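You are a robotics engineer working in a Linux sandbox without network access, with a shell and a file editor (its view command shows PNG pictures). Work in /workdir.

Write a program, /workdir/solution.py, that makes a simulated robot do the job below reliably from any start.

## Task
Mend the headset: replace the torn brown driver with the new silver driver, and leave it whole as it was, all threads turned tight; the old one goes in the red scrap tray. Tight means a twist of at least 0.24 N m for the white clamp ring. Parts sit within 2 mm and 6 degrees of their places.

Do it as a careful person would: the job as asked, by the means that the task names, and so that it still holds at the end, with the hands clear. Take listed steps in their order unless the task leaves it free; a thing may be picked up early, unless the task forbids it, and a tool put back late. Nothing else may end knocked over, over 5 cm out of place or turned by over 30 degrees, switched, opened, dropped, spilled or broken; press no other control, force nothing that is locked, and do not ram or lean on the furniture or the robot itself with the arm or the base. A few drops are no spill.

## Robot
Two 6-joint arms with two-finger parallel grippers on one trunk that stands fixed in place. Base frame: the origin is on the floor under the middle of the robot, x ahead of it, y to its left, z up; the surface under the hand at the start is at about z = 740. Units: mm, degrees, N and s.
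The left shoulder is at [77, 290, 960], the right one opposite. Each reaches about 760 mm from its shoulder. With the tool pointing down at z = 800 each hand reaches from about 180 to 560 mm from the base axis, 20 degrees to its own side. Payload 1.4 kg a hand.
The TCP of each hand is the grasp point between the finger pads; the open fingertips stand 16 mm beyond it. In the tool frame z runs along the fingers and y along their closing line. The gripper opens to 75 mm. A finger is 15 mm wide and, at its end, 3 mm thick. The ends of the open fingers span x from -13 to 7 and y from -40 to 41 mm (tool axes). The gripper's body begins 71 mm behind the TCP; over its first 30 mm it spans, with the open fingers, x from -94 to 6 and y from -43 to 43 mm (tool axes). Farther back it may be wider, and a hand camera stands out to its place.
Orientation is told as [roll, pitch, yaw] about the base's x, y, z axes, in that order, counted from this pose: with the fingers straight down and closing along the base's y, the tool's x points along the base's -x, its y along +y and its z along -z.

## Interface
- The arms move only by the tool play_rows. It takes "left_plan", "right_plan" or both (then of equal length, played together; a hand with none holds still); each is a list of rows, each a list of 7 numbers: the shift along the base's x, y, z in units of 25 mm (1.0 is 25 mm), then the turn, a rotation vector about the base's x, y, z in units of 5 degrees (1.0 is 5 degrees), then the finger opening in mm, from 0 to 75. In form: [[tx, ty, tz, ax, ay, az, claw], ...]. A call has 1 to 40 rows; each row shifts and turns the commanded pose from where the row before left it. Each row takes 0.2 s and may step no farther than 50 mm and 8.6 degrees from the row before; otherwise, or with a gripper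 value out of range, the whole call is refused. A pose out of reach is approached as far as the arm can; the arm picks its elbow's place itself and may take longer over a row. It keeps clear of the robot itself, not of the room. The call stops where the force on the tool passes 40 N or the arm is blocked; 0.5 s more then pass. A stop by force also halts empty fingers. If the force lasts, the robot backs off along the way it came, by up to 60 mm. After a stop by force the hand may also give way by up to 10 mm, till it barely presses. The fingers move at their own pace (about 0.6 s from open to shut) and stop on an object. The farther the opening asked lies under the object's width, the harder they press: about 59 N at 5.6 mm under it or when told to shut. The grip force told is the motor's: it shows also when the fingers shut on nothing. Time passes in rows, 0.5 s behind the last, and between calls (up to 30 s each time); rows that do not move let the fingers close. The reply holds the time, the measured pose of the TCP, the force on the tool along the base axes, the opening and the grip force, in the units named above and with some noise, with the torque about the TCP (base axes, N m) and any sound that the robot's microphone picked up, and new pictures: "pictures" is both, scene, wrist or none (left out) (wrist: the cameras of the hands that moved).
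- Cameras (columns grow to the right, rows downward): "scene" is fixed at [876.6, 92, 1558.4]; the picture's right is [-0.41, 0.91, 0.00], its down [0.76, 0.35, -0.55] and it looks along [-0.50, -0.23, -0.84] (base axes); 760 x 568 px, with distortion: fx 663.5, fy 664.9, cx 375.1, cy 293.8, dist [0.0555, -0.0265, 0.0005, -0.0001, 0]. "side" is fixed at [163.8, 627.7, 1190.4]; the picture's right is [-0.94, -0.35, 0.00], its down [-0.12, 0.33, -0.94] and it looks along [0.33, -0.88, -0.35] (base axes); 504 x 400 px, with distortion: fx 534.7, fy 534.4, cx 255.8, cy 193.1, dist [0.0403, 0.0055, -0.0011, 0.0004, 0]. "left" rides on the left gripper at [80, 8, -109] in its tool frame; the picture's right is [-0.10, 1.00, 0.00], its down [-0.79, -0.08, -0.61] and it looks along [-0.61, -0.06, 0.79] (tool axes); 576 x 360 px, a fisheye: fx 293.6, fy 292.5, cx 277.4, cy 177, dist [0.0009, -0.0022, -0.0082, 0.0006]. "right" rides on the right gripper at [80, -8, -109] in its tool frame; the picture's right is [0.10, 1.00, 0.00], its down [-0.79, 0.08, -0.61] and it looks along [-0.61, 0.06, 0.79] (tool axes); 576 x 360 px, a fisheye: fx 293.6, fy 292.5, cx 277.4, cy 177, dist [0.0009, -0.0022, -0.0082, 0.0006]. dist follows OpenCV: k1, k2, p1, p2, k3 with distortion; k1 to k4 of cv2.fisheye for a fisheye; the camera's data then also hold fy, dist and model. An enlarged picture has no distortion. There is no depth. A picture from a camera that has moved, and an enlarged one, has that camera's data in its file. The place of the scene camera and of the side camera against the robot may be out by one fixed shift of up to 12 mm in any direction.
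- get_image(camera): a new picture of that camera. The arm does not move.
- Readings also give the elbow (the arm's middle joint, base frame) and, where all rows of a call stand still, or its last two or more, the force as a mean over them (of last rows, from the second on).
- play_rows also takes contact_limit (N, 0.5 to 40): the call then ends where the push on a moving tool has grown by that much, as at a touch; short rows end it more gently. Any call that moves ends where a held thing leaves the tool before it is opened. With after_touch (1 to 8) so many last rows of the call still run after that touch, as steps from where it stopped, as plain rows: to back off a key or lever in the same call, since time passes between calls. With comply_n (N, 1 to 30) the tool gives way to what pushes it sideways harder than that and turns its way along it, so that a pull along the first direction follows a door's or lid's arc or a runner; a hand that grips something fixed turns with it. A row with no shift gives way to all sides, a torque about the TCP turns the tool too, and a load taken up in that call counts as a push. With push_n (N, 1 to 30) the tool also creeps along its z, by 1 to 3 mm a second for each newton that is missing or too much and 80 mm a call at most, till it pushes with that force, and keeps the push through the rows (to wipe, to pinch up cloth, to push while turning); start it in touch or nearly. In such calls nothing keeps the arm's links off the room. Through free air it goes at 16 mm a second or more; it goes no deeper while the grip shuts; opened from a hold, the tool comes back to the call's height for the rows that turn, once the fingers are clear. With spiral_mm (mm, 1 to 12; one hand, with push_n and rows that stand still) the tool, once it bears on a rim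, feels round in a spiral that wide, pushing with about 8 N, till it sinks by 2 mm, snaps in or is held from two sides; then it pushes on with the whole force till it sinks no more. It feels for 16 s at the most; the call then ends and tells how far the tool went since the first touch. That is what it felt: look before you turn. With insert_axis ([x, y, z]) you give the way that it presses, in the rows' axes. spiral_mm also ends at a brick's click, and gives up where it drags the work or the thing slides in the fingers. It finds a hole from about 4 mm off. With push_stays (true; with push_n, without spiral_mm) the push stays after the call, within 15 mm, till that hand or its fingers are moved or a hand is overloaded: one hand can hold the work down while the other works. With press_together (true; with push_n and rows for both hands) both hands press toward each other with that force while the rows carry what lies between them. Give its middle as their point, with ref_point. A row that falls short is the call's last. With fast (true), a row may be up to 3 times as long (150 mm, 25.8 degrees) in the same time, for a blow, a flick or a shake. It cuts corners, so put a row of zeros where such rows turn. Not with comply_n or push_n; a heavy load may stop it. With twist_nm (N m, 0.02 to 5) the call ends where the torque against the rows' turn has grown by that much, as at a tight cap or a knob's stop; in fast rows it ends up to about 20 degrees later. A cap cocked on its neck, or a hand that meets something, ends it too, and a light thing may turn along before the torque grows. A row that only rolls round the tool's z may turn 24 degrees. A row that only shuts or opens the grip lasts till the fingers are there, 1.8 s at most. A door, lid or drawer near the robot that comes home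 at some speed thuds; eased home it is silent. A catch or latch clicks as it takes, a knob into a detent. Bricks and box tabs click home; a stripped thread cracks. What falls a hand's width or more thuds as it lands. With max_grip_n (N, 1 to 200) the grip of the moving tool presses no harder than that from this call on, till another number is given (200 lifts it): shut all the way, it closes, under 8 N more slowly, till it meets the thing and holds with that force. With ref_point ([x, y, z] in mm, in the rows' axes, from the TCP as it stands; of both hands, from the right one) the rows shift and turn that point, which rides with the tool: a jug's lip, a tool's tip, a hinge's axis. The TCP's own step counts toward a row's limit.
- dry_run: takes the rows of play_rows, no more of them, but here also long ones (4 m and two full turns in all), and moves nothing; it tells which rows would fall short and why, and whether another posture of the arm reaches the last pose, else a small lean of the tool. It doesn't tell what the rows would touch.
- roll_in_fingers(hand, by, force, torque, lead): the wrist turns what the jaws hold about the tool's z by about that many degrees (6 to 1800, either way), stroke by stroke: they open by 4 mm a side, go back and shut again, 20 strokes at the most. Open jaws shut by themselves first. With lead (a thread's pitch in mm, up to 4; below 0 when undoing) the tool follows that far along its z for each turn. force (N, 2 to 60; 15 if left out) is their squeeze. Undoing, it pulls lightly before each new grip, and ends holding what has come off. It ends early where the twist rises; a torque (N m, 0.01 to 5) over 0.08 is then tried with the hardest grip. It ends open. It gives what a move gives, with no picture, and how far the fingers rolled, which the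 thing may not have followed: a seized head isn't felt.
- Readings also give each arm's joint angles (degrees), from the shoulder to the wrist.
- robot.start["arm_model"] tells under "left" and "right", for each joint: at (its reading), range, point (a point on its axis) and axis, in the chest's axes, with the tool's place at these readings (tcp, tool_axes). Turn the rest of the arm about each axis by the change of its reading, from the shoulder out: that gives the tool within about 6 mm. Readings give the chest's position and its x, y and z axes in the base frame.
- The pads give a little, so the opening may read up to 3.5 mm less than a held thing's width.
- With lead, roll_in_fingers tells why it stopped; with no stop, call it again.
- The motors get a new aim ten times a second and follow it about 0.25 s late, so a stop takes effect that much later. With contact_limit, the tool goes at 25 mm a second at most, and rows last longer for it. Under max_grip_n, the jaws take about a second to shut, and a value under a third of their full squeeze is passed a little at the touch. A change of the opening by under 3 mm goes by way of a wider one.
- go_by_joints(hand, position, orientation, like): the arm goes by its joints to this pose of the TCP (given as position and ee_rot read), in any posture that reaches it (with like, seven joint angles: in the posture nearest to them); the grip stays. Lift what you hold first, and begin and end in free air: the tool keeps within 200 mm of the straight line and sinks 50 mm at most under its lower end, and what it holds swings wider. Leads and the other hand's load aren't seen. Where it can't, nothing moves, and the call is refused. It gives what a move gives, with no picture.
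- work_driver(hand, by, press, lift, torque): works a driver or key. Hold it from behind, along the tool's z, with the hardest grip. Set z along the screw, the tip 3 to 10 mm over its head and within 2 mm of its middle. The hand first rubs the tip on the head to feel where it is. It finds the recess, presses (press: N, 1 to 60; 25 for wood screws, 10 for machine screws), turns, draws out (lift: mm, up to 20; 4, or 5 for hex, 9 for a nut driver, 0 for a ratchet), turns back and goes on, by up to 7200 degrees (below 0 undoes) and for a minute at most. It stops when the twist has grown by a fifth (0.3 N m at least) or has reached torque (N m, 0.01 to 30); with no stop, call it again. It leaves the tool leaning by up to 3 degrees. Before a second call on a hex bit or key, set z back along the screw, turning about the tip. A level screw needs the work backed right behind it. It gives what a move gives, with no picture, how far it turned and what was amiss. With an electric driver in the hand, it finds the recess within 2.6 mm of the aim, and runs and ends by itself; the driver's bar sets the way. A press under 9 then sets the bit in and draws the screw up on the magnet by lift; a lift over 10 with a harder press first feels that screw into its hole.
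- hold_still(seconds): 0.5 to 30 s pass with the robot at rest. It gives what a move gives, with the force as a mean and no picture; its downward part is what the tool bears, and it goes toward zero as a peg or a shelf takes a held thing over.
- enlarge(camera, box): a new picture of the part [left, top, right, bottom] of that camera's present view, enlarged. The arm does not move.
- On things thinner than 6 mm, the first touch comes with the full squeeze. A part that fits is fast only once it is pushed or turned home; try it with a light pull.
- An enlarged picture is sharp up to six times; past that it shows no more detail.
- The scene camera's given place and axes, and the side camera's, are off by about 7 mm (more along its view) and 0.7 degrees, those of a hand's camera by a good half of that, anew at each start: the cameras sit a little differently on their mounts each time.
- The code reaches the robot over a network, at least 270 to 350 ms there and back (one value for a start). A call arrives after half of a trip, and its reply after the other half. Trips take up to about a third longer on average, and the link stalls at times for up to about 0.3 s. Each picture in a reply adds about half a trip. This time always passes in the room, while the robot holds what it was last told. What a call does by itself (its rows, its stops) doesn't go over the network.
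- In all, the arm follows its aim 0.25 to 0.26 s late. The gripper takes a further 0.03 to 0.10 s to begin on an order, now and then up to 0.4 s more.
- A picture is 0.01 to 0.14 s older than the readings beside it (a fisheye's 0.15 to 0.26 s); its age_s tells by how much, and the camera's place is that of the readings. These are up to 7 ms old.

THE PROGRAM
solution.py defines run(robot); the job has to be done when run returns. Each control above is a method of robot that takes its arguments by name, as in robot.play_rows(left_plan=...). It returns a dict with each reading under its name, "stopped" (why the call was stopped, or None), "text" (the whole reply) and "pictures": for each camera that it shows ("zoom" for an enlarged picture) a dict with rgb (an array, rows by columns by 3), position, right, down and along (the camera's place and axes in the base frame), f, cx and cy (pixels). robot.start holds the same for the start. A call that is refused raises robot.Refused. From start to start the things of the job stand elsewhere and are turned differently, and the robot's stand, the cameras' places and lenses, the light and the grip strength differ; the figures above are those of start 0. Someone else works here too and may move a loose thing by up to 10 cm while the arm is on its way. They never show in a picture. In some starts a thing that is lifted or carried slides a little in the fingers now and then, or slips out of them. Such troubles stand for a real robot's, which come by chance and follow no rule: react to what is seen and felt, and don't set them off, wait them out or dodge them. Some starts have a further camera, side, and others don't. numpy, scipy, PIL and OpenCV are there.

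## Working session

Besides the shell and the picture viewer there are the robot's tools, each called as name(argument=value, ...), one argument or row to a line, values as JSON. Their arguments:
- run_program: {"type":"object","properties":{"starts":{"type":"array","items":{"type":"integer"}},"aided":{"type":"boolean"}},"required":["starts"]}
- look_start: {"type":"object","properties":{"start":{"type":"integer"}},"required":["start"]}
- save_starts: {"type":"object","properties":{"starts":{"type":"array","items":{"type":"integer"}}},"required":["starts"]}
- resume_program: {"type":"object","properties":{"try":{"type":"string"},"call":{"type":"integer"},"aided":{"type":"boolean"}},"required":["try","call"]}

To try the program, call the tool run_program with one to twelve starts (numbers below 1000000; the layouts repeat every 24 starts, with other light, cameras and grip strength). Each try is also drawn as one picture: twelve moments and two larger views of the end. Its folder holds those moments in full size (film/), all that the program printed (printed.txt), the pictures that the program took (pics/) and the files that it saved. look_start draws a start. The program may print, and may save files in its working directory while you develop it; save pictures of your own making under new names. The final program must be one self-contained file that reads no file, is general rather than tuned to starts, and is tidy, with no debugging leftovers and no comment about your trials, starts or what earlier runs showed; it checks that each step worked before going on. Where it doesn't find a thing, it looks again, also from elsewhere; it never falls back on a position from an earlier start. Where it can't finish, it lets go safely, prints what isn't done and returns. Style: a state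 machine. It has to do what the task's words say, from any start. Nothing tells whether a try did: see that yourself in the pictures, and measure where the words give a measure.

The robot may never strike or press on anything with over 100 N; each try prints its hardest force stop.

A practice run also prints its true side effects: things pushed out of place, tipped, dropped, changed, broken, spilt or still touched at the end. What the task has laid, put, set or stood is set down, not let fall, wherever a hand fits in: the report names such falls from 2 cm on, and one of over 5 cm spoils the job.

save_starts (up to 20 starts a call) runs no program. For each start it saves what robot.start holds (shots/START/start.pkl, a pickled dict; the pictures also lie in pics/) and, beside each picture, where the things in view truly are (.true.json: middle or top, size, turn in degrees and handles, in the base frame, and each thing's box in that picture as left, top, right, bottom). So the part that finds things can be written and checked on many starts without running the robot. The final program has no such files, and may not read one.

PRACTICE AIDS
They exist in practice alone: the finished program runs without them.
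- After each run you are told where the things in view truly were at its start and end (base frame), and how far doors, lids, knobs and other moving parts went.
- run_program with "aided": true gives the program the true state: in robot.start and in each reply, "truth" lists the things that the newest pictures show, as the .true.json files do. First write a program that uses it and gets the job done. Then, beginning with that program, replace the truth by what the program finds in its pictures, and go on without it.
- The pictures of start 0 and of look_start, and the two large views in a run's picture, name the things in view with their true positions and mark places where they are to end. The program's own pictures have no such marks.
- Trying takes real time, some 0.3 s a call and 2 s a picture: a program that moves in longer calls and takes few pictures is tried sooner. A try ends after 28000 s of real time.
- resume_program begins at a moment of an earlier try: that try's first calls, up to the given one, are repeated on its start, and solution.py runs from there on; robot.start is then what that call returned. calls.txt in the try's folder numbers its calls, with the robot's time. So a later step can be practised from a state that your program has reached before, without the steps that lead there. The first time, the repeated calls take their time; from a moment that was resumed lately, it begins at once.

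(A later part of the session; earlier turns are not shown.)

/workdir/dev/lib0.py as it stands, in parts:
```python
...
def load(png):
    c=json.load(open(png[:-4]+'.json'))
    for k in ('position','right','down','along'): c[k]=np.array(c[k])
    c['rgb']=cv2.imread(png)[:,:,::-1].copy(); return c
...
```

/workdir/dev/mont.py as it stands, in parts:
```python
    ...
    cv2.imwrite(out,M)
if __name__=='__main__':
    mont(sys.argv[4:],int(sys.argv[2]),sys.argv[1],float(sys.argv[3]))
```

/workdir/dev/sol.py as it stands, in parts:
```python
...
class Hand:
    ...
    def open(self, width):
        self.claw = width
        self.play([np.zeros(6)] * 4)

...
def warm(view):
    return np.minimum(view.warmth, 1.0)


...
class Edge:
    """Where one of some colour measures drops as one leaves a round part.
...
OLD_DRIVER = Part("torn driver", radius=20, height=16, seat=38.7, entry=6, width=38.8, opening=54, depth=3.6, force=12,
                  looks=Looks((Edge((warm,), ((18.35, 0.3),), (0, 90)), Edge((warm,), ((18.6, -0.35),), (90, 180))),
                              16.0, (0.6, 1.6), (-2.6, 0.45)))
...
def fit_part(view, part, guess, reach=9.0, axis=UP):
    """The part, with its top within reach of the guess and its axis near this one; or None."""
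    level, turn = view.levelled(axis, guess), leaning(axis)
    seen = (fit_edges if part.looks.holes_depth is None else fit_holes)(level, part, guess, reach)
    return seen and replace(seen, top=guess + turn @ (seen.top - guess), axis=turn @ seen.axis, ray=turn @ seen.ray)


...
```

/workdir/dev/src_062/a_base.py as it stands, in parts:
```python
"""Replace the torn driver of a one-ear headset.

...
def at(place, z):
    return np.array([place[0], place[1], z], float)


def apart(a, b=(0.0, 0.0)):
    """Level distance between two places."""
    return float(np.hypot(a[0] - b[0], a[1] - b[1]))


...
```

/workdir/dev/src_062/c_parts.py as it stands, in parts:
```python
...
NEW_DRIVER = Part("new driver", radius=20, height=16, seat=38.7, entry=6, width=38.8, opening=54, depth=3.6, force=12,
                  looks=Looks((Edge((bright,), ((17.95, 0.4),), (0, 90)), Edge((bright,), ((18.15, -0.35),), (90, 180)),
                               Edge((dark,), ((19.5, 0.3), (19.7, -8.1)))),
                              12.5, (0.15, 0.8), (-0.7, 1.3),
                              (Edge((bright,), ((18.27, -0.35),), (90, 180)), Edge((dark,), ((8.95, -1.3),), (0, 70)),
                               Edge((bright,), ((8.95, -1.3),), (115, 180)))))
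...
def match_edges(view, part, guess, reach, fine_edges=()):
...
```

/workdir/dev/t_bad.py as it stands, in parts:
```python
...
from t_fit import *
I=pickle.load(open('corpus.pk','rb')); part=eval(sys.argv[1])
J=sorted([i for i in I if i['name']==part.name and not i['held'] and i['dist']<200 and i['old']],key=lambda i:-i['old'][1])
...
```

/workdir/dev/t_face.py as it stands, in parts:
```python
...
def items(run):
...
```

View /workdir/dev/m1.png

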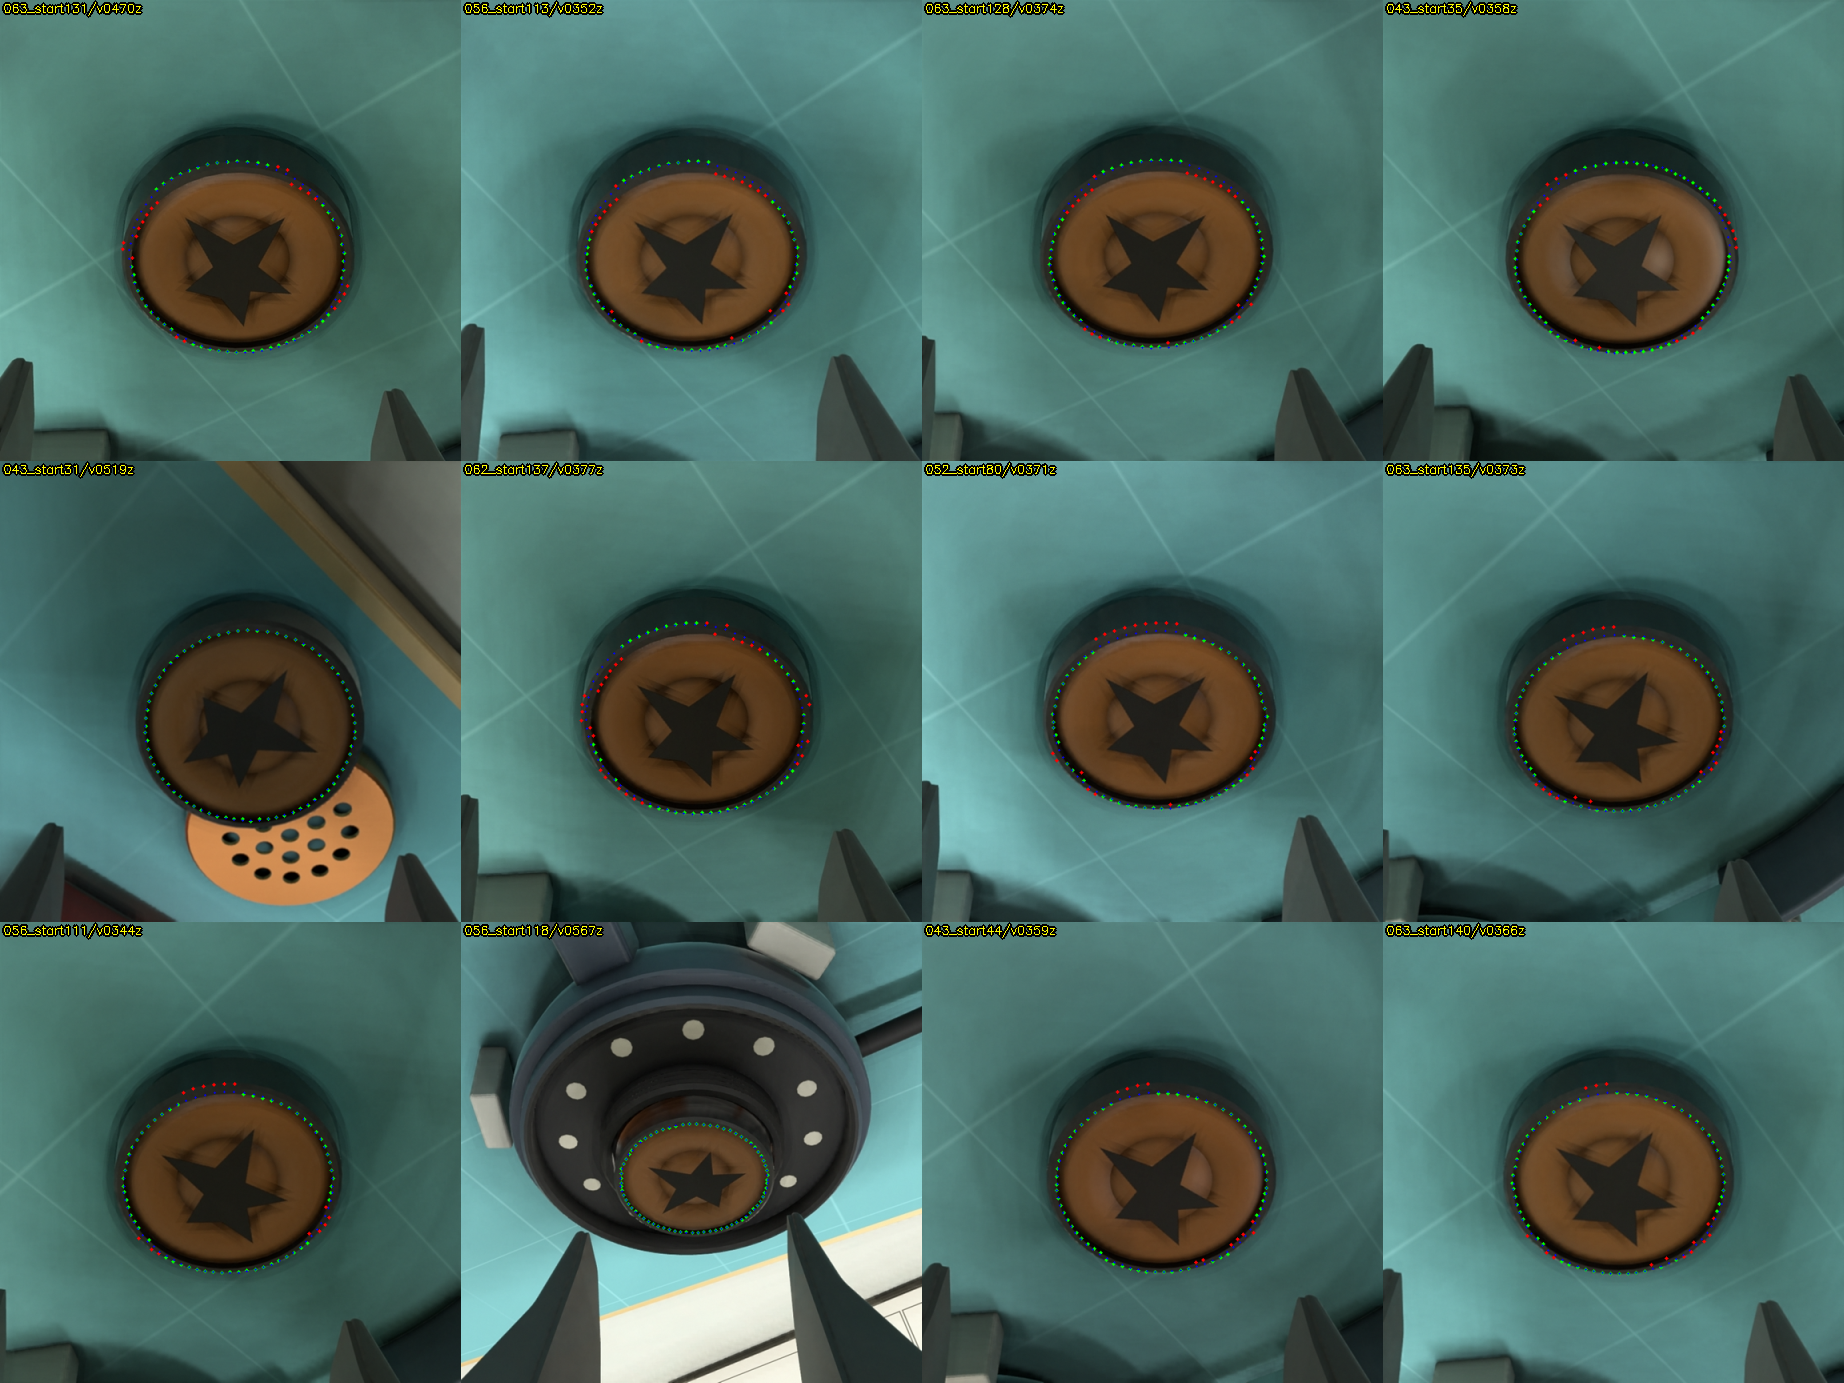

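View /workdir/dev/m.png

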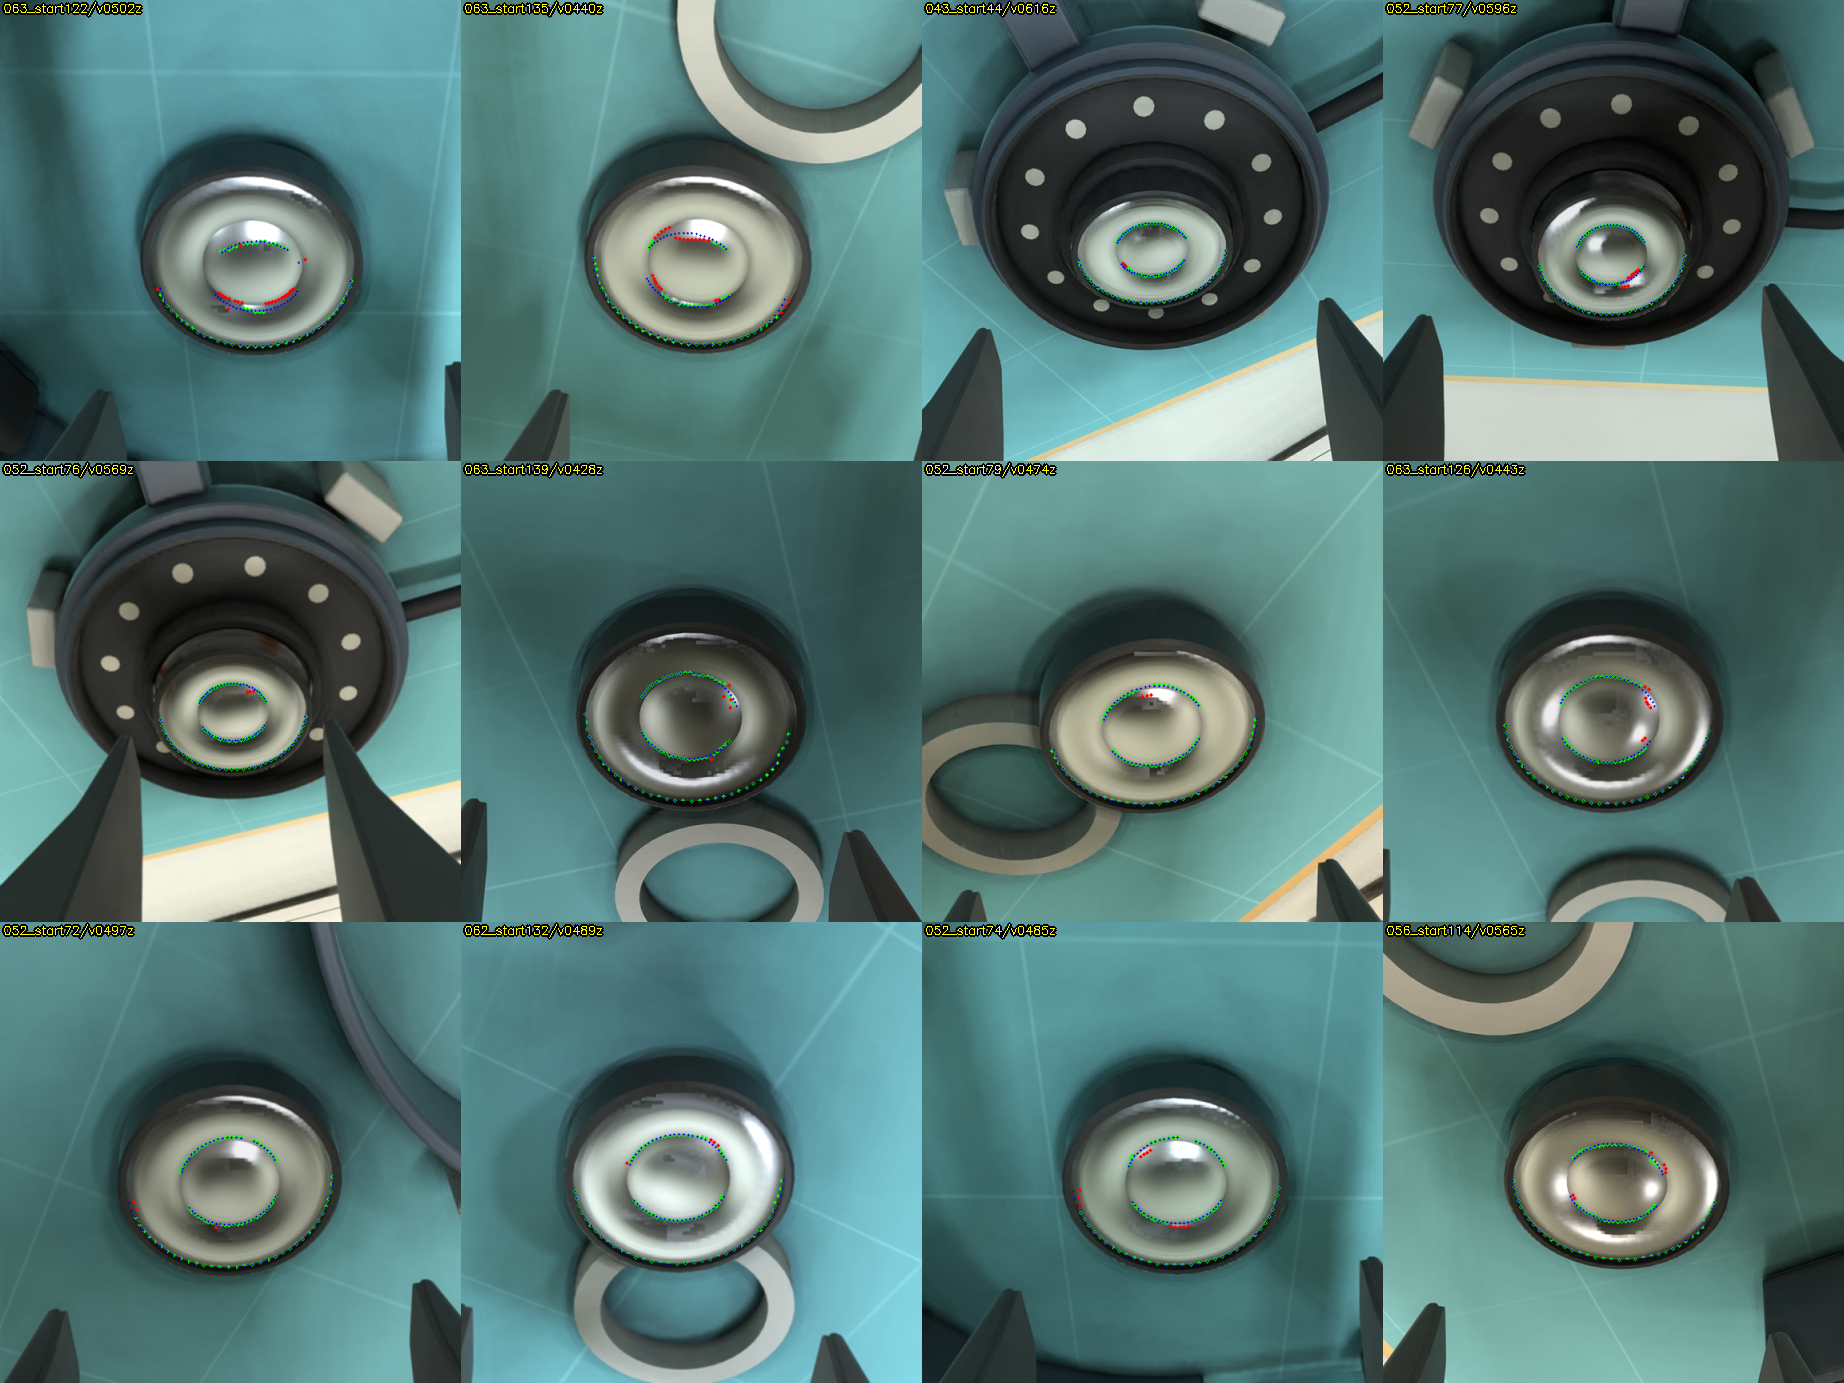

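```bash
cd /workdir/dev; sed -n 150,200p src/a_base.py; cat > bench.py <<'E'
import pickle,numpy as np,sys,os,sol,dbg
from sol import *
from multiprocessing import Pool
I=pickle.load(open('corpus.pk','rb'))
def brown(view): return warm(view)+view.light
def brown2(view): return warm(view)+0.5*view.light
def chroma(view): return np.clip(view.warmth,0.5,1.2)+0.5*view.light
def od(m,r=(18.35,18.6)): return replace(OLD_DRIVER,looks=replace(OLD_DRIVER.looks,edges=(Edge((m,),((r[0],0.3),),(0,90)),Edge((m,),((r[1],-0.35),),(90,180)))))
V={'warm':lambda v,g:fit_part(v,od(warm),g,12),'brown':lambda v,g:fit_part(v,od(brown,(18.0,18.25)),g,12),'brown2':lambda v,g:fit_part(v,od(brown2,(18.0,18.25)),g,12),'chroma':lambda v,g:fit_part(v,od(chroma,(18.0,18.25)),g,12)}
NAME='torn driver'
def one(i):
    v=dbg.load(sol,i['file']); out={}
    for k,f in V.items():
        r=f(v,i['guess']); out[k]=r and (r.top,r.lean,r.quality,np.degrees(r.axis@at(r.ray,0)/apart(r.ray)))
    return out
def report(J,R):
    for sel,tag in ((lambda i:not i['held'] and i['dist']<200 and i['guess'][2]<30,'mat'),(lambda i:not i['held'] and i['dist']<200 and i['guess'][2]>30,'cup'),(lambda i:i['held'],'held'),(lambda i:i['dist']>=200,'far')):
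        for k in R[0]:
            rs=[r[k] for i,r in zip(J,R) if sel(i)]; ok=[r for r in rs if r]
            if ok: print(f'{tag:5}{k:8} n={len(rs)} none={len(rs)-len(ok)} lean',np.percentile([r[1] for r in ok],[50,90,97,100]),'z',np.percentile([r[0][2] for r in ok],[0,3,50,97,100]),'q',np.percentile([100*r[2] for r in ok],[0,3,10,50]),'bias %.1f'%np.median([r[3] for r in ok]))
def main():
    J=[i for i in I if i['name']==NAME]
    with Pool(2) as p: R=p.map(one,J)
    report(J,R); pickle.dump((J,R),open('bench.pk','wb'))
if __name__=='__main__': main()
E
time OMP_NUM_THREADS=1 OPENBLAS_NUM_THREADS=1 python3 bench.py
```

```text
        self.dist = picture.get("dist")
        axes = np.c_[picture["right"], picture["down"], picture["along"]]
        self.axes = Rotation.from_matrix(axes).as_matrix()
        self.position = np.array(picture["position"], float)
        logs = np.log(cv2.GaussianBlur(self.rgb.astype(np.float32), (0, 0), 0.8) + 4)
        self.warmth = logs[..., 0] - (logs[..., 1] + logs[..., 2]) / 2
        if mat_colour is None:
            teal = (self.warmth < min(-0.2, np.percentile(self.warmth, 8) + 0.15)) & (self.rgb[..., 1] > 60)
            mat_colour = np.median(logs[teal], axis=0) if teal.any() else np.log([115, 180, 178])
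        self.mat_colour = mat_colour
        self.warmth -= mat_colour[0] - (mat_colour[1] + mat_colour[2]) / 2
        self.light = logs[..., 0] - mat_colour[0]
        self.clear = np.ones_like(self.light)
        self.images = {}

    def measured(self, measure):
        if measure not in self.images:
            self.images[measure] = measure(self)
        return self.images[measure]

    @property
    def mat(self):
        return (self.warmth < 0.16) & (self.light > -1.0) & (self.clear > 0)

    @property
    def bare(self):
        """The mat less its rims and less thin dark things, which take on its colour."""
        thin = cv2.morphologyEx(self.light, cv2.MORPH_BLACKHAT, np.ones((15, 15))) > 0.3
        return cv2.erode((self.mat & ~thin).astype(np.uint8), np.ones((3, 3)))

    def posed(self, axes, position):
        view = copy.copy(self)
        view.axes, view.position = axes, position
        return view

    def nudged(self, change):
        """The view with the camera turned by change[:3] and shifted by change[3:]."""
        return self.posed(rotation(change[:3]) @ self.axes, self.position + change[3:])

    def levelled(self, axis, point):
        """The view turned about a point, so that a thing with this axis seems to lie level."""
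        back = leaning(axis).T
        return self.posed(back @ self.axes, point + back @ (self.position - point))

    def project(self, points):
        local = (np.asarray(points, float) - self.position) @ self.axes
        across, depth = local[..., :2], local[..., 2]
        if self.fisheye:
            radius = np.linalg.norm(across, axis=-1)
            angle = np.minimum(np.arctan2(radius, depth), 1.5)
            scale = angle * np.polyval([*self.dist[::-1], 1], angle ** 2) / np.maximum(radius, 1e-9)
mat  warm     n=127 none=5 lean [3.1 8.6 9.1 9.4] z [14.3 15.1 16.2 17.8 19.4] q [56.9 70.3 72.2 83.3] bias -2.9
mat  brown    n=127 none=5 lean [ 2.   5.8  7.4 11.6] z [11.7 12.  13.  17.4 22.6] q [69.4 76.4 80.6 98.6] bias -1.9
mat  brown2   n=127 none=5 lean [0.8 3.8 4.6 9.9] z [13.3 13.9 15.  21.4 22.8] q [73.6 76.4 80.6 96.5] bias -0.4
mat  chroma   n=127 none=5 lean [0.5 0.8 1.  9.5] z [13.7 14.1 15.3 16.1 16.3] q [ 95.8  97.2  98.6 100. ] bias -0.1
cup  warm     n=116 none=2 lean [0.3 0.6 1.3 4.4] z [38.1 38.3 38.5 39.  39.5] q [ 98.6  99.2 100.  100. ] bias -0.3
cup  brown    n=116 none=3 lean [ 0.3  4.4  4.8 11.4] z [38.2 38.3 38.8 43.7 44.5] q [62.5 72.7 79.2 97.2] bias 0.2
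cup  brown2   n=116 none=2 lean [0.7 1.  2.6 3.5] z [39.1 39.2 39.8 40.3 42.2] q [ 72.2  95.8  98.6 100. ] bias 0.6
cup  chroma   n=116 none=2 lean [0.6 1.  1.4 3.6] z [39.  39.1 39.7 40.2 42.1] q [ 83.3  95.8  98.6 100. ] bias 0.5
held warm     n=109 none=0 lean [1.  1.6 2.  7.1] z [16.7 17.  38.4 39.5 40.9] q [78.8 84.2 88.8 96.2] bias -0.7
held brown    n=109 none=0 lean [0.7 3.  3.9 8.4] z [12.8 13.6 36.8 39.6 41.9] q [67.7 76.4 83.8 96.6] bias 0.2
held brown2   n=109 none=0 lean [0.8 1.5 3.9 8. ] z [13.6 14.3 37.8 41.  41.8] q [76.8 80.1 89.1 96.6] bias 0.6
held chroma   n=109 none=0 lean [0.8 1.4 1.8 8. ] z [13.6 14.2 37.3 39.7 43.3] q [76.4 88.3 91.2 98.2] bias 0.6
far  warm     n=33 none=25 lean [ 7.3 10.  10.  10. ] z [20.3 20.6 29.9 37.8 38.2] q [55.6 58.8 66.3 74.3] bias -3.4
far  brown    n=33 none=19 lean [6.7 8.6 9.2 9.5] z [17.5 17.5 21.4 40.2 40.2] q [55.6 56.1 57.4 62.5] bias 6.0
far  brown2   n=33 none=19 lean [ 6.9 10.9 11.9 11.9] z [19.1 19.2 20.9 35.7 41.4] q [55.6 55.6 56.4 60.4] bias 6.2
far  chroma   n=33 none=19 lean [3.1 5.3 7.6 9.1] z [18.1 18.1 32.6 41.5 41.7] q [65.3 65.8 67.1 94.4] bias -2.9
real	0m17.762s
user	0m33.823s
sys	0m0.942s
```

```bash
cd /workdir/dev; cat > b2.py <<'E'
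import bench
from bench import *
def mk(lo,hi,w): return lambda view: np.clip(view.warmth,lo,hi)+w*view.light
bench.V={f'{lo}_{hi}_{w}':(lambda v,g,p=od(mk(lo,hi,w),r):fit_part(v,p,g,12)) for lo,hi,w,r in ((0.5,1.2,0.5,(18.05,18.3)),(0.5,1.2,0.25,(18.1,18.35)),(0.5,1.2,0,(18.15,18.4)),(0.5,1.0,0.25,(18.15,18.4)),(0.6,1.4,0.25,(18.05,18.3)),(0.4,1.2,0.25,(18.15,18.4)))}
main()
J,R=pickle.load(open('bench.pk','rb'))
for i,r in zip(J,R):
    if not r['0.5_1.2_0.25'] or r['0.5_1.2_0.25'][1]>2.5: print(i['file'][8:-4],i['state'],i['guess'],round(i['dist']),i['held'],r['0.5_1.2_0.25'] and np.round(r['0.5_1.2_0.25'][1:3],2))
E
time OMP_NUM_THREADS=1 OPENBLAS_NUM_THREADS=1 python3 b2.py
```

```text
mat  0.5_1.2_0.5 n=127 none=5 lean [0.5 0.8 1.  9.5] z [13.4 13.8 15.  15.7 16. ] q [ 95.8  97.2  98.6 100. ] bias -0.1
mat  0.5_1.2_0.25 n=127 none=5 lean [0.5 0.8 1.  8.5] z [13.7 14.5 15.6 16.3 16.5] q [ 95.8  97.2  98.6 100. ] bias 0.4
mat  0.5_1.2_0 n=127 none=5 lean [1.  1.8 2.  8.4] z [15.1 15.6 16.2 17.  17.1] q [76.4 81.9 83.5 91.7] bias 0.6
mat  0.5_1.0_0.25 n=127 none=5 lean [0.6 1.  1.2 8.3] z [13.6 14.2 15.6 16.4 16.8] q [ 91.7  92.5  95.8 100. ] bias 0.5
mat  0.6_1.4_0.25 n=127 none=5 lean [0.5 0.8 0.9 8.7] z [13.7 14.5 15.5 16.1 16.3] q [ 94.4  96.7  98.6 100. ] bias 0.4
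mat  0.4_1.2_0.25 n=127 none=5 lean [0.5 0.8 1.  8.5] z [13.4 14.2 15.3 16.  16.3] q [ 94.4  95.8  97.4 100. ] bias 0.5
cup  0.5_1.2_0.5 n=116 none=2 lean [0.6 1.  1.4 3.6] z [38.8 38.8 39.4 39.9 41.9] q [ 83.3  95.8  98.6 100. ] bias 0.5
cup  0.5_1.2_0.25 n=116 none=2 lean [0.4 0.9 1.4 4. ] z [39.1 39.1 39.6 40.1 40.2] q [ 97.2  97.8  98.6 100. ] bias 0.3
cup  0.5_1.2_0 n=116 none=2 lean [0.3 0.5 1.3 4.3] z [39.1 39.3 39.6 40.1 40.4] q [ 95.8  98.6 100.  100. ] bias -0.2
cup  0.5_1.0_0.25 n=116 none=2 lean [0.4 1.  1.4 3.9] z [38.7 38.9 39.4 39.9 40.1] q [ 95.8  97.8  98.6 100. ] bias 0.4
cup  0.6_1.4_0.25 n=116 none=2 lean [0.3 0.8 1.3 4. ] z [38.8 38.9 39.4 39.9 40.1] q [ 95.8  97.2  98.6 100. ] bias 0.2
cup  0.4_1.2_0.25 n=116 none=2 lean [0.4 0.9 1.4 4. ] z [38.8 38.9 39.3 39.9 40. ] q [ 94.4  97.2  98.6 100. ] bias 0.3
held 0.5_1.2_0.5 n=109 none=0 lean [0.8 1.4 3.1 7.9] z [13.3 13.9 37.  39.4 41.5] q [75.4 87.  90.4 98.2] bias 0.6
held 0.5_1.2_0.25 n=109 none=0 lean [1.1 2.  2.4 7.7] z [13.6 14.  37.6 39.9 40.7] q [77.2 85.8 89.4 96.4] bias 1.0
held 0.5_1.2_0 n=109 none=0 lean [0.9 2.2 2.5 8.4] z [15.5 15.7 39.3 40.4 41.7] q [79.6 81.8 85.1 90.9] bias -0.7
held 0.5_1.0_0.25 n=109 none=0 lean [1.1 2.  2.2 7.7] z [13.3 13.8 37.4 39.7 40.3] q [83.9 86.3 89.8 96.4] bias 1.0
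held 0.6_1.4_0.25 n=109 none=0 lean [0.9 1.8 2.3 7.7] z [13.6 14.  37.3 39.7 40.1] q [84.2 89.4 91.4 98.2] bias 0.9
held 0.4_1.2_0.25 n=109 none=0 lean [1.2 2.  2.4 7.7] z [13.4 13.9 37.7 39.8 41.9] q [77.2 85.8 87.9 96.3] bias 1.1
far  0.5_1.2_0.5 n=33 none=19 lean [3.1 5.  7.5 9.1] z [17.3 17.4 35.4 42.1 42.7] q [66.7 67.2 68.5 94.4] bias -2.9
far  0.5_1.2_0.25 n=33 none=18 lean [2.7 6.1 8.  9.1] z [17.4 17.4 32.5 40.9 41.1] q [55.6 59.1 64.4 93.1] bias -2.6
far  0.5_1.2_0 n=33 none=15 lean [2.6 6.4 8.7 8.7] z [17.4 17.4 35.3 43.4 44. ] q [55.6 61.2 67.6 85.4] bias -2.3
far  0.5_1.0_0.25 n=33 none=19 lean [3.7 5.8 7.8 9.1] z [17.1 17.1 31.6 41.5 41.6] q [61.1 61.7 62.5 92.4] bias -3.4
far  0.6_1.4_0.25 n=33 none=19 lean [2.6 5.4 7.7 9.2] z [16.7 16.8 31.3 40.6 40.8] q [62.5 63.6 65.7 92.4] bias -2.6
far  0.4_1.2_0.25 n=33 none=18 lean [2.9 6.6 8.2 9. ] z [17.1 17.1 29.4 41.1 41.3] q [55.6 57.9 63.3 90.3] bias -2.7
043_start26/v0380z take_old_driver_out [60.6 30.6 39.7] 164 False None
043_start31/v0510z take_old_driver_out [62.  30.6 39.7] 157 False None
043_start31/v0515z scrap_old_driver [-132.5 -262.5   16. ] 542 False [9.1 1. ]
043_start31/v0519z scrap_old_driver [-131.1 -265.7   16. ] 167 False [8.4 1. ]
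043_start31/v0529z scrap_old_driver [-132.3 -262.8   16. ] 158 False [7.8 1. ]
043_start31/v0540z scrap_old_driver [-132.3 -263.    16. ] 145 True [7.7 1. ]
043_start47/v0477z scrap_old_driver [ 25.  192.5  16. ] 739 False [5.4 0.6]
043_start47/v0483z scrap_old_driver [ 25. 190.  16.] 616 False [2.7 0.8]
043_start47/v0490z scrap_old_driver [ 26.2 191.9  16. ] 176 False None
043_start47/v0500z scrap_old_driver [ 25.  192.5  16. ] 740 False [5.6 0.7]
043_start47/v0505z scrap_old_driver [   5. -200.   16.] 467 False None
043_start47/v0509z scrap_old_driver [   0. -195.   16.] 508 False None
043_start47/v0514z scrap_old_driver [ 22.5 222.5  16. ] 291 False None
043_start47/v0517z scrap_old_driver [ 20. 225.  16.] 359 False None
043_start47/v0520z scrap_old_driver [ 25.  212.5  16. ] 317 False None
043_start47/v0525z scrap_old_driver [ 22.5 215.   16. ] 366 False None
043_start47/v0529z scrap_old_driver [ 25.  192.5  16. ] 568 False [2.6 0.9]
043_start47/v0536z scrap_old_driver [ 25. 190.  16.] 614 False [2.7 0.8]
043_start47/v0539z scrap_old_driver [ 20. 190.  16.] 658 False [2.8 0.9]
043_start47/v0543z scrap_old_driver [ 22.5 220.   16. ] 428 False None
043_start47/v0545z scrap_old_driver [ 25.  192.5  16. ] 740 False [5.4 0.7]
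043_start47/v0550z scrap_old_driver [  32.5 -290.    16. ] 552 False None
043_start47/v0553z scrap_old_driver [   0. -195.   16.] 509 False None
043_start47/v0558z scrap_old_driver [ 22.5 222.5  16. ] 292 False None
043_start47/v0561z scrap_old_driver [ 22.5 225.   16. ] 361 False None
043_start47/v0564z scrap_old_driver [ 25.  212.5  16. ] 315 False None
043_start47/v0569z scrap_old_driver [ 22.5 212.5  16. ] 365 False None
043_start47/v0573z scrap_old_driver [ 25.  192.5  16. ] 567 False [2.6 0.9]
043_start47/v0580z scrap_old_driver [ 21.9 184.3  16. ] 176 False None
043_start47/v0588z scrap_old_driver [ 22.5 220.   16. ] 430 False None
043_start47/v0590z scrap_old_driver [ 22.5 192.5  16. ] 737 False [5.5 0.7]
043_start47/v0597z scrap_old_driver [   2.5 -195.    16. ] 509 False None
043_start47/v0602z scrap_old_driver [ 22.5 222.5  16. ] 290 False None
043_start47/v0605z scrap_old_driver [ 20. 225.  16.] 359 False None
043_start47/v0608z scrap_old_driver [ 25.  212.5  16. ] 316 False None
043_start47/v0613z scrap_old_driver [ 22.5 212.5  16. ] 365 False [6.5 0.6]
043_start47/v0617z scrap_old_driver [ 25.  192.5  16. ] 568 False [2.6 0.9]
043_start47/v0623z scrap_old_driver [ 27.5 190.   16. ] 615 False [2.6 0.9]
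043_start47/v0630z scrap_old_driver [ 26.5 191.6  16. ] 176 False None
052_start82/v0394z scrap_old_driver [-108.2 -123.2   16. ] 172 False None
056_start118/v0567z take_old_driver_out [64.  31.2 39.7] 163 False [4. 1.]
056_start118/v0573z take_old_driver_out [63.9 31.  39.7] 156 False [3.6 1. ]
056_start118/v0582z take_old_driver_out [65.3 30.5 39.5] 150 True [3.6 0.9]
063_start143/v0453z scrap_old_driver [-108.4 -132.3   16. ] 163 False None
real	0m21.968s
user	0m40.547s
sys	0m1.282s
```

```bash
cd /workdir/dev; cat > b3.py <<'E'
import bench
from bench import *
P=NEW_DRIVER; F=P.looks.fine_edges
def thr(t,F=F):
    def f(v,g):
        s=match_edges(v,P,g,12,F)
        return s if s and s.quality>t else match_edges(v,P,g,12) or s
    return f
F2=(F[0],Edge((dark,bright),((8.95,-1.3),),(0,70)),F[2])
F3=F+(P.looks.edges[0],)
F4=F2+(P.looks.edges[0],)
bench.NAME='new driver'
bench.V={'fine':lambda v,g:match_edges(v,P,g,12,F),'plain':lambda v,g:match_edges(v,P,g,12),'both':lambda v,g:match_edges(v,P,g,12,F2),'near':lambda v,g:match_edges(v,P,g,12,F3),'bothnear':lambda v,g:match_edges(v,P,g,12,F4)}
main()
J,R=pickle.load(open('bench.pk','rb'))
for i,r in zip(J,R):
    if i['dist']<200 and (not r['fine'] or r['fine'][2]<0.8): print(i['file'][8:-4],i['guess'][2],i['held'],*[x and (round(x[1],1),round(float(x[2]),2)) for x in r.values()])
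E
time OMP_NUM_THREADS=1 OPENBLAS_NUM_THREADS=1 python3 b3.py
```

```text
mat  fine     n=283 none=7 lean [0.4 1.7 7.8 9. ] z [10.4 11.8 15.9 16.6 16.9] q [60.  64.4 90.  97.8] bias -0.2
mat  plain    n=283 none=23 lean [2.4 3.9 4.5 6.2] z [12.1 14.5 17.2 20.5 21.4] q [55.6 58.9 60.4 73.6] bias 1.0
mat  both     n=283 none=6 lean [0.3 1.1 2.1 8.4] z [11.4 13.5 15.8 16.5 16.7] q [62.2 83.3 91.1 97.8] bias -0.2
mat  near     n=283 none=5 lean [0.7 1.3 1.7 3.9] z [12.8 15.1 16.4 17.4 17.7] q [68.3 75.6 77.8 85.7] bias 0.2
mat  bothnear n=283 none=5 lean [0.7 1.2 1.6 3.5] z [12.9 15.2 16.5 17.4 17.6] q [65.9 75.6 79.4 86.5] bias 0.2
cup  fine     n=61 none=0 lean [0.2 4.3 6.1 6.2] z [38.7 38.8 39.  40.4 40.5] q [ 84.4  93.6  94.4 100. ] bias 0.0
cup  plain    n=61 none=7 lean [1.8 2.8 6.  7.5] z [39.9 40.  40.9 43.  43.3] q [58.3 59.  59.9 66.3] bias 1.7
cup  both     n=61 none=0 lean [0.2 4.3 6.1 6.2] z [38.7 38.8 39.  40.4 40.5] q [ 80.   93.6  95.6 100. ] bias 0.0
cup  near     n=61 none=0 lean [0.7 3.9 6.6 6.7] z [39.7 39.7 40.1 41.4 41.6] q [87.3 89.8 92.9 95.2] bias 0.6
cup  bothnear n=61 none=0 lean [0.7 3.9 6.6 6.7] z [39.7 39.7 40.1 41.4 41.6] q [84.1 89.8 92.9 95.2] bias 0.6
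held fine     n=292 none=0 lean [0.7 1.9 3.3 6. ] z [14.3 14.8 39.8 68.3 71.2] q [ 74.7  92.5  98.8 100. ] bias -0.2
held plain    n=292 none=5 lean [2.5 5.  6.5 9.4] z [12.3 13.5 40.9 68.4 71.9] q [56.1 58.7 61.5 69.2] bias 0.9
held both     n=292 none=0 lean [0.7 2.  3.5 6. ] z [14.3 14.8 39.8 68.3 71.2] q [ 60.2  92.5  98.8 100. ] bias -0.3
held near     n=292 none=0 lean [0.8 2.1 3.9 5.9] z [11.9 14.2 39.7 67.6 70.9] q [64.7 69.5 77.9 84.1] bias 0.1
held bothnear n=292 none=0 lean [0.8 2.1 3.9 5.9] z [11.9 14.  39.8 67.6 70.9] q [64.7 69.5 78.3 84.1] bias 0.1
far  fine     n=62 none=35 lean [ 7.9  9.7 11.7 13.1] z [ 9.  14.4 22.6 23.6 23.6] q [55.6 55.6 56.5 60.8] bias -7.6
far  plain    n=62 none=12 lean [0.5 1.9 2.  2.3] z [11.5 12.8 18.2 22.3 23.7] q [73.6 74.1 75.  81.2] bias -0.2
far  both     n=62 none=19 lean [ 1.5 10.2 12.8 24.8] z [15.1 15.3 16.7 25.5 25.7] q [55.6 55.6 56.7 63.4] bias -0.4
far  near     n=62 none=22 lean [0.3 1.2 1.7 3.2] z [14.1 14.4 18.5 20.  21.5] q [55.6 55.7 56.3 59.9] bias -0.0
far  bothnear n=62 none=17 lean [0.4 1.  1.6 1.9] z [12.4 14.3 18.1 21.6 23.4] q [57.1 57.1 57.5 72.6] bias 0.0
052_start72/v0415z 16.0 False None None None None None
052_start72/v0441z 16.0 False None (2.7, 0.56) (1.4, 0.86) (1.4, 0.79) (1.0, 0.83)
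052_start72/v0469z 16.0 False None (1.5, 0.75) (0.8, 0.83) (2.3, 0.75) (1.1, 0.88)
052_start80/v0475z 16.0 False None None None None None
052_start81/v0450z 16.0 False None None None None None
052_start91/v0418z 16.0 False None None None None None
056_start114/v0536z 16.0 False None None None None None
062_start129/v0450z 16.0 False (0.7, 0.74) (0.2, 0.9) (0.5, 0.66) (0.4, 0.77) (0.4, 0.74)
062_start129/v0458z 16.0 False (0.7, 0.73) (0.2, 0.92) None (0.1, 0.79) (0.1, 0.75)
062_start129/v0468z 16.0 True (0.7, 0.75) (0.4, 0.86) (3.3, 0.65) (0.9, 0.76) (0.9, 0.76)
063_start122/v0502z 16.0 False (9.0, 0.64) (3.6, 0.64) (1.1, 0.89) (0.3, 0.77) (0.7, 0.85)
063_start122/v0524z 16.0 False (8.2, 0.64) (3.6, 0.62) (8.4, 0.63) (0.6, 0.75) (0.4, 0.83)
063_start122/v0546z 16.0 False (7.9, 0.62) (3.4, 0.59) (1.0, 0.83) (0.6, 0.79) (0.5, 0.83)
063_start122/v0568z 16.0 False (7.7, 0.61) (3.5, 0.6) (8.1, 0.62) (0.5, 0.78) (0.3, 0.83)
063_start122/v0590z 16.0 False (7.7, 0.62) (3.4, 0.6) (7.9, 0.63) (0.3, 0.79) (0.3, 0.79)
063_start122/v0612z 16.0 False (8.1, 0.63) (3.6, 0.62) (1.1, 0.84) (0.4, 0.77) (0.5, 0.84)
063_start122/v0634z 16.0 False (7.8, 0.64) (3.7, 0.6) (8.0, 0.63) (0.4, 0.79) (0.2, 0.79)
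063_start122/v0656z 16.0 False (8.0, 0.6) (3.8, 0.62) (1.0, 0.87) (0.7, 0.81) (0.1, 0.85)
063_start122/v0678z 16.0 False (8.0, 0.63) (3.6, 0.61) (8.2, 0.63) (0.5, 0.76) (0.4, 0.83)
063_start122/v0701z 16.0 False (8.1, 0.62) (3.8, 0.6) (8.3, 0.63) (0.3, 0.79) (0.5, 0.85)
063_start135/v0440z 16.0 False (8.6, 0.66) (2.5, 0.72) (0.7, 0.78) (0.3, 0.83) (0.2, 0.83)
real	0m54.151s
user	1m44.520s
sys	0m1.469s
```

```bash
cd /workdir/dev; cat > b3.py <<'E'
import bench
from bench import *
P=NEW_DRIVER; F=P.looks.fine_edges
F2=(F[0],Edge((dark,bright),((8.95,-1.3),),(0,70)),F[2])
bench.NAME='new driver'
bench.V={'fine':lambda v,g:match_edges(v,P,g,12,F)}
for r,arc in ((18.15,90),(18.3,90),(18.2,60),(18.35,60)):
    bench.V[f'{r}_{arc}']=lambda v,g,E=F2+(Edge((bright,),((r,0.4),),(0,arc)),):match_edges(v,P,g,12,E)
main()
J,R=pickle.load(open('bench.pk','rb'))
for i,r in zip(J,R):
    if i['held'] and np.ptp([x[1] for x in r.values() if x])>1.5: print(i['file'][8:-4],i['guess'][2],i['held'],*[x and (round(x[1],1),round(float(x[2]),2)) for x in r.values()])
E
time OMP_NUM_THREADS=1 OPENBLAS_NUM_THREADS=1 python3 b3.py
```

```text
mat  fine     n=283 none=7 lean [0.4 1.7 7.8 9. ] z [10.4 11.8 15.9 16.6 16.9] q [60.  64.4 90.  97.8] bias -0.2
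mat  18.15_90 n=283 none=5 lean [0.5 1.1 1.4 4.1] z [12.8 14.5 16.  16.8 17. ] q [67.5 74.3 77.8 85.7] bias -0.2
mat  18.3_90  n=283 none=5 lean [0.6 1.2 1.6 4.2] z [12.4 14.2 15.6 16.4 17.1] q [65.1 73.3 77.  84.1] bias -0.4
mat  18.2_60  n=283 none=5 lean [0.6 1.2 1.4 2. ] z [12.4 14.  15.6 16.3 16.5] q [71.1 76.3 78.9 85.1] bias -0.4
mat  18.35_60 n=283 none=5 lean [0.7 1.3 1.6 2. ] z [12.3 13.9 15.6 16.1 16.4] q [69.3 75.4 78.1 83.3] bias -0.5
cup  fine     n=61 none=0 lean [0.2 4.3 6.1 6.2] z [38.7 38.8 39.  40.4 40.5] q [ 84.4  93.6  94.4 100. ] bias 0.0
cup  18.15_90 n=61 none=0 lean [0.6 3.8 6.3 6.5] z [39.1 39.2 39.6 40.9 41.1] q [83.3 88.7 92.1 94.4] bias 0.5
cup  18.3_90  n=61 none=0 lean [0.5 3.9 5.9 6.3] z [38.6 38.7 39.  40.5 40.7] q [83.3 86.5 90.5 92.9] bias 0.2
cup  18.2_60  n=61 none=0 lean [0.4 4.1 6.  6.2] z [38.6 38.6 39.  40.4 40.6] q [82.5 87.4 90.4 93. ] bias 0.1
cup  18.35_60 n=61 none=0 lean [0.5 3.9 5.8 6.2] z [38.4 38.5 38.8 40.3 40.5] q [81.6 85.1 89.5 91.2] bias 0.1
held fine     n=292 none=0 lean [0.7 1.9 3.3 6. ] z [14.3 14.8 39.8 68.3 71.2] q [ 74.7  92.5  98.8 100. ] bias -0.2
held 18.15_90 n=292 none=0 lean [0.9 2.  3.4 5.6] z [11.7 14.1 39.9 67.7 71.1] q [59.8 72.3 76.8 83. ] bias 0.0
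held 18.3_90  n=292 none=0 lean [0.9 2.2 3.4 5.6] z [13.3 14.1 39.7 67.7 70.9] q [64.  70.6 74.5 80.4] bias -0.1
held 18.2_60  n=292 none=0 lean [0.8 2.  3.3 5.7] z [12.3 14.4 39.7 68.  70.8] q [65.1 74.  77.8 83.5] bias -0.1
held 18.35_60 n=292 none=0 lean [0.9 2.1 3.3 5.7] z [13.9 14.4 39.6 67.6 70.9] q [65.1 72.2 76.9 81.5] bias -0.2
far  fine     n=62 none=35 lean [ 7.9  9.7 11.7 13.1] z [ 9.  14.4 22.6 23.6 23.6] q [55.6 55.6 56.5 60.8] bias -7.6
far  18.15_90 n=62 none=16 lean [0.4 1.  1.4 2.1] z [11.2 13.1 17.2 20.6 22.7] q [57.1 57.1 57.9 72.3] bias 0.1
far  18.3_90  n=62 none=14 lean [0.4 1.  1.3 2.1] z [10.1 12.3 16.3 20.  22.1] q [57.1 57.1 57.7 71.1] bias 0.1
far  18.2_60  n=62 none=24 lean [0.3 1.1 1.4 2.2] z [10.5 14.  16.2 20.1 21.9] q [56.9 61.9 62.9 71.9] bias -0.0
far  18.35_60 n=62 none=24 lean [0.3 1.1 1.4 2.5] z [ 9.9 13.7 16.  19.7 21.8] q [56.9 61.9 63.8 71.9] bias 0.1
043_start35/v0484z 16.0 True (0.6, 0.93) (1.5, 0.72) (1.7, 0.71) (1.7, 0.7) (2.3, 0.77)
052_start72/v0515z 16.0 True (0.6, 0.91) (1.5, 0.76) (0.9, 0.71) (1.7, 0.75) (2.2, 0.69)
052_start74/v0532z 40.8 True (0.3, 0.92) (0.1, 0.77) (2.9, 0.71) (0.2, 0.76) (0.1, 0.76)
052_start77/v0678z 59.3 True (0.5, 1.0) (4.4, 0.65) (4.6, 0.65) (1.5, 0.83) (1.7, 0.77)
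052_start77/v0683z 50.4 True (0.4, 1.0) (4.4, 0.66) (4.7, 0.65) (1.5, 0.81) (1.5, 0.77)
052_start80/v0577z 63.8 True (1.3, 1.0) (3.4, 0.6) (3.6, 0.64) (3.7, 0.65) (4.0, 0.65)
052_start81/v0552z 68.6 True (1.6, 1.0) (1.1, 0.86) (3.6, 0.67) (1.1, 0.82) (3.5, 0.68)
056_start106/v0480z 62.0 True (1.7, 0.99) (0.4, 0.86) (0.1, 0.76) (0.6, 0.88) (0.7, 0.79)
056_start111/v0419z 16.0 True (0.6, 1.0) (3.7, 0.7) (0.9, 0.66) (4.0, 0.7) (0.4, 0.79)
063_start135/v0560z 64.0 True (1.0, 1.0) (0.9, 0.86) (1.0, 0.79) (0.8, 0.87) (4.3, 0.68)
real	0m56.204s
user	1m46.486s
sys	0m1.371s
```

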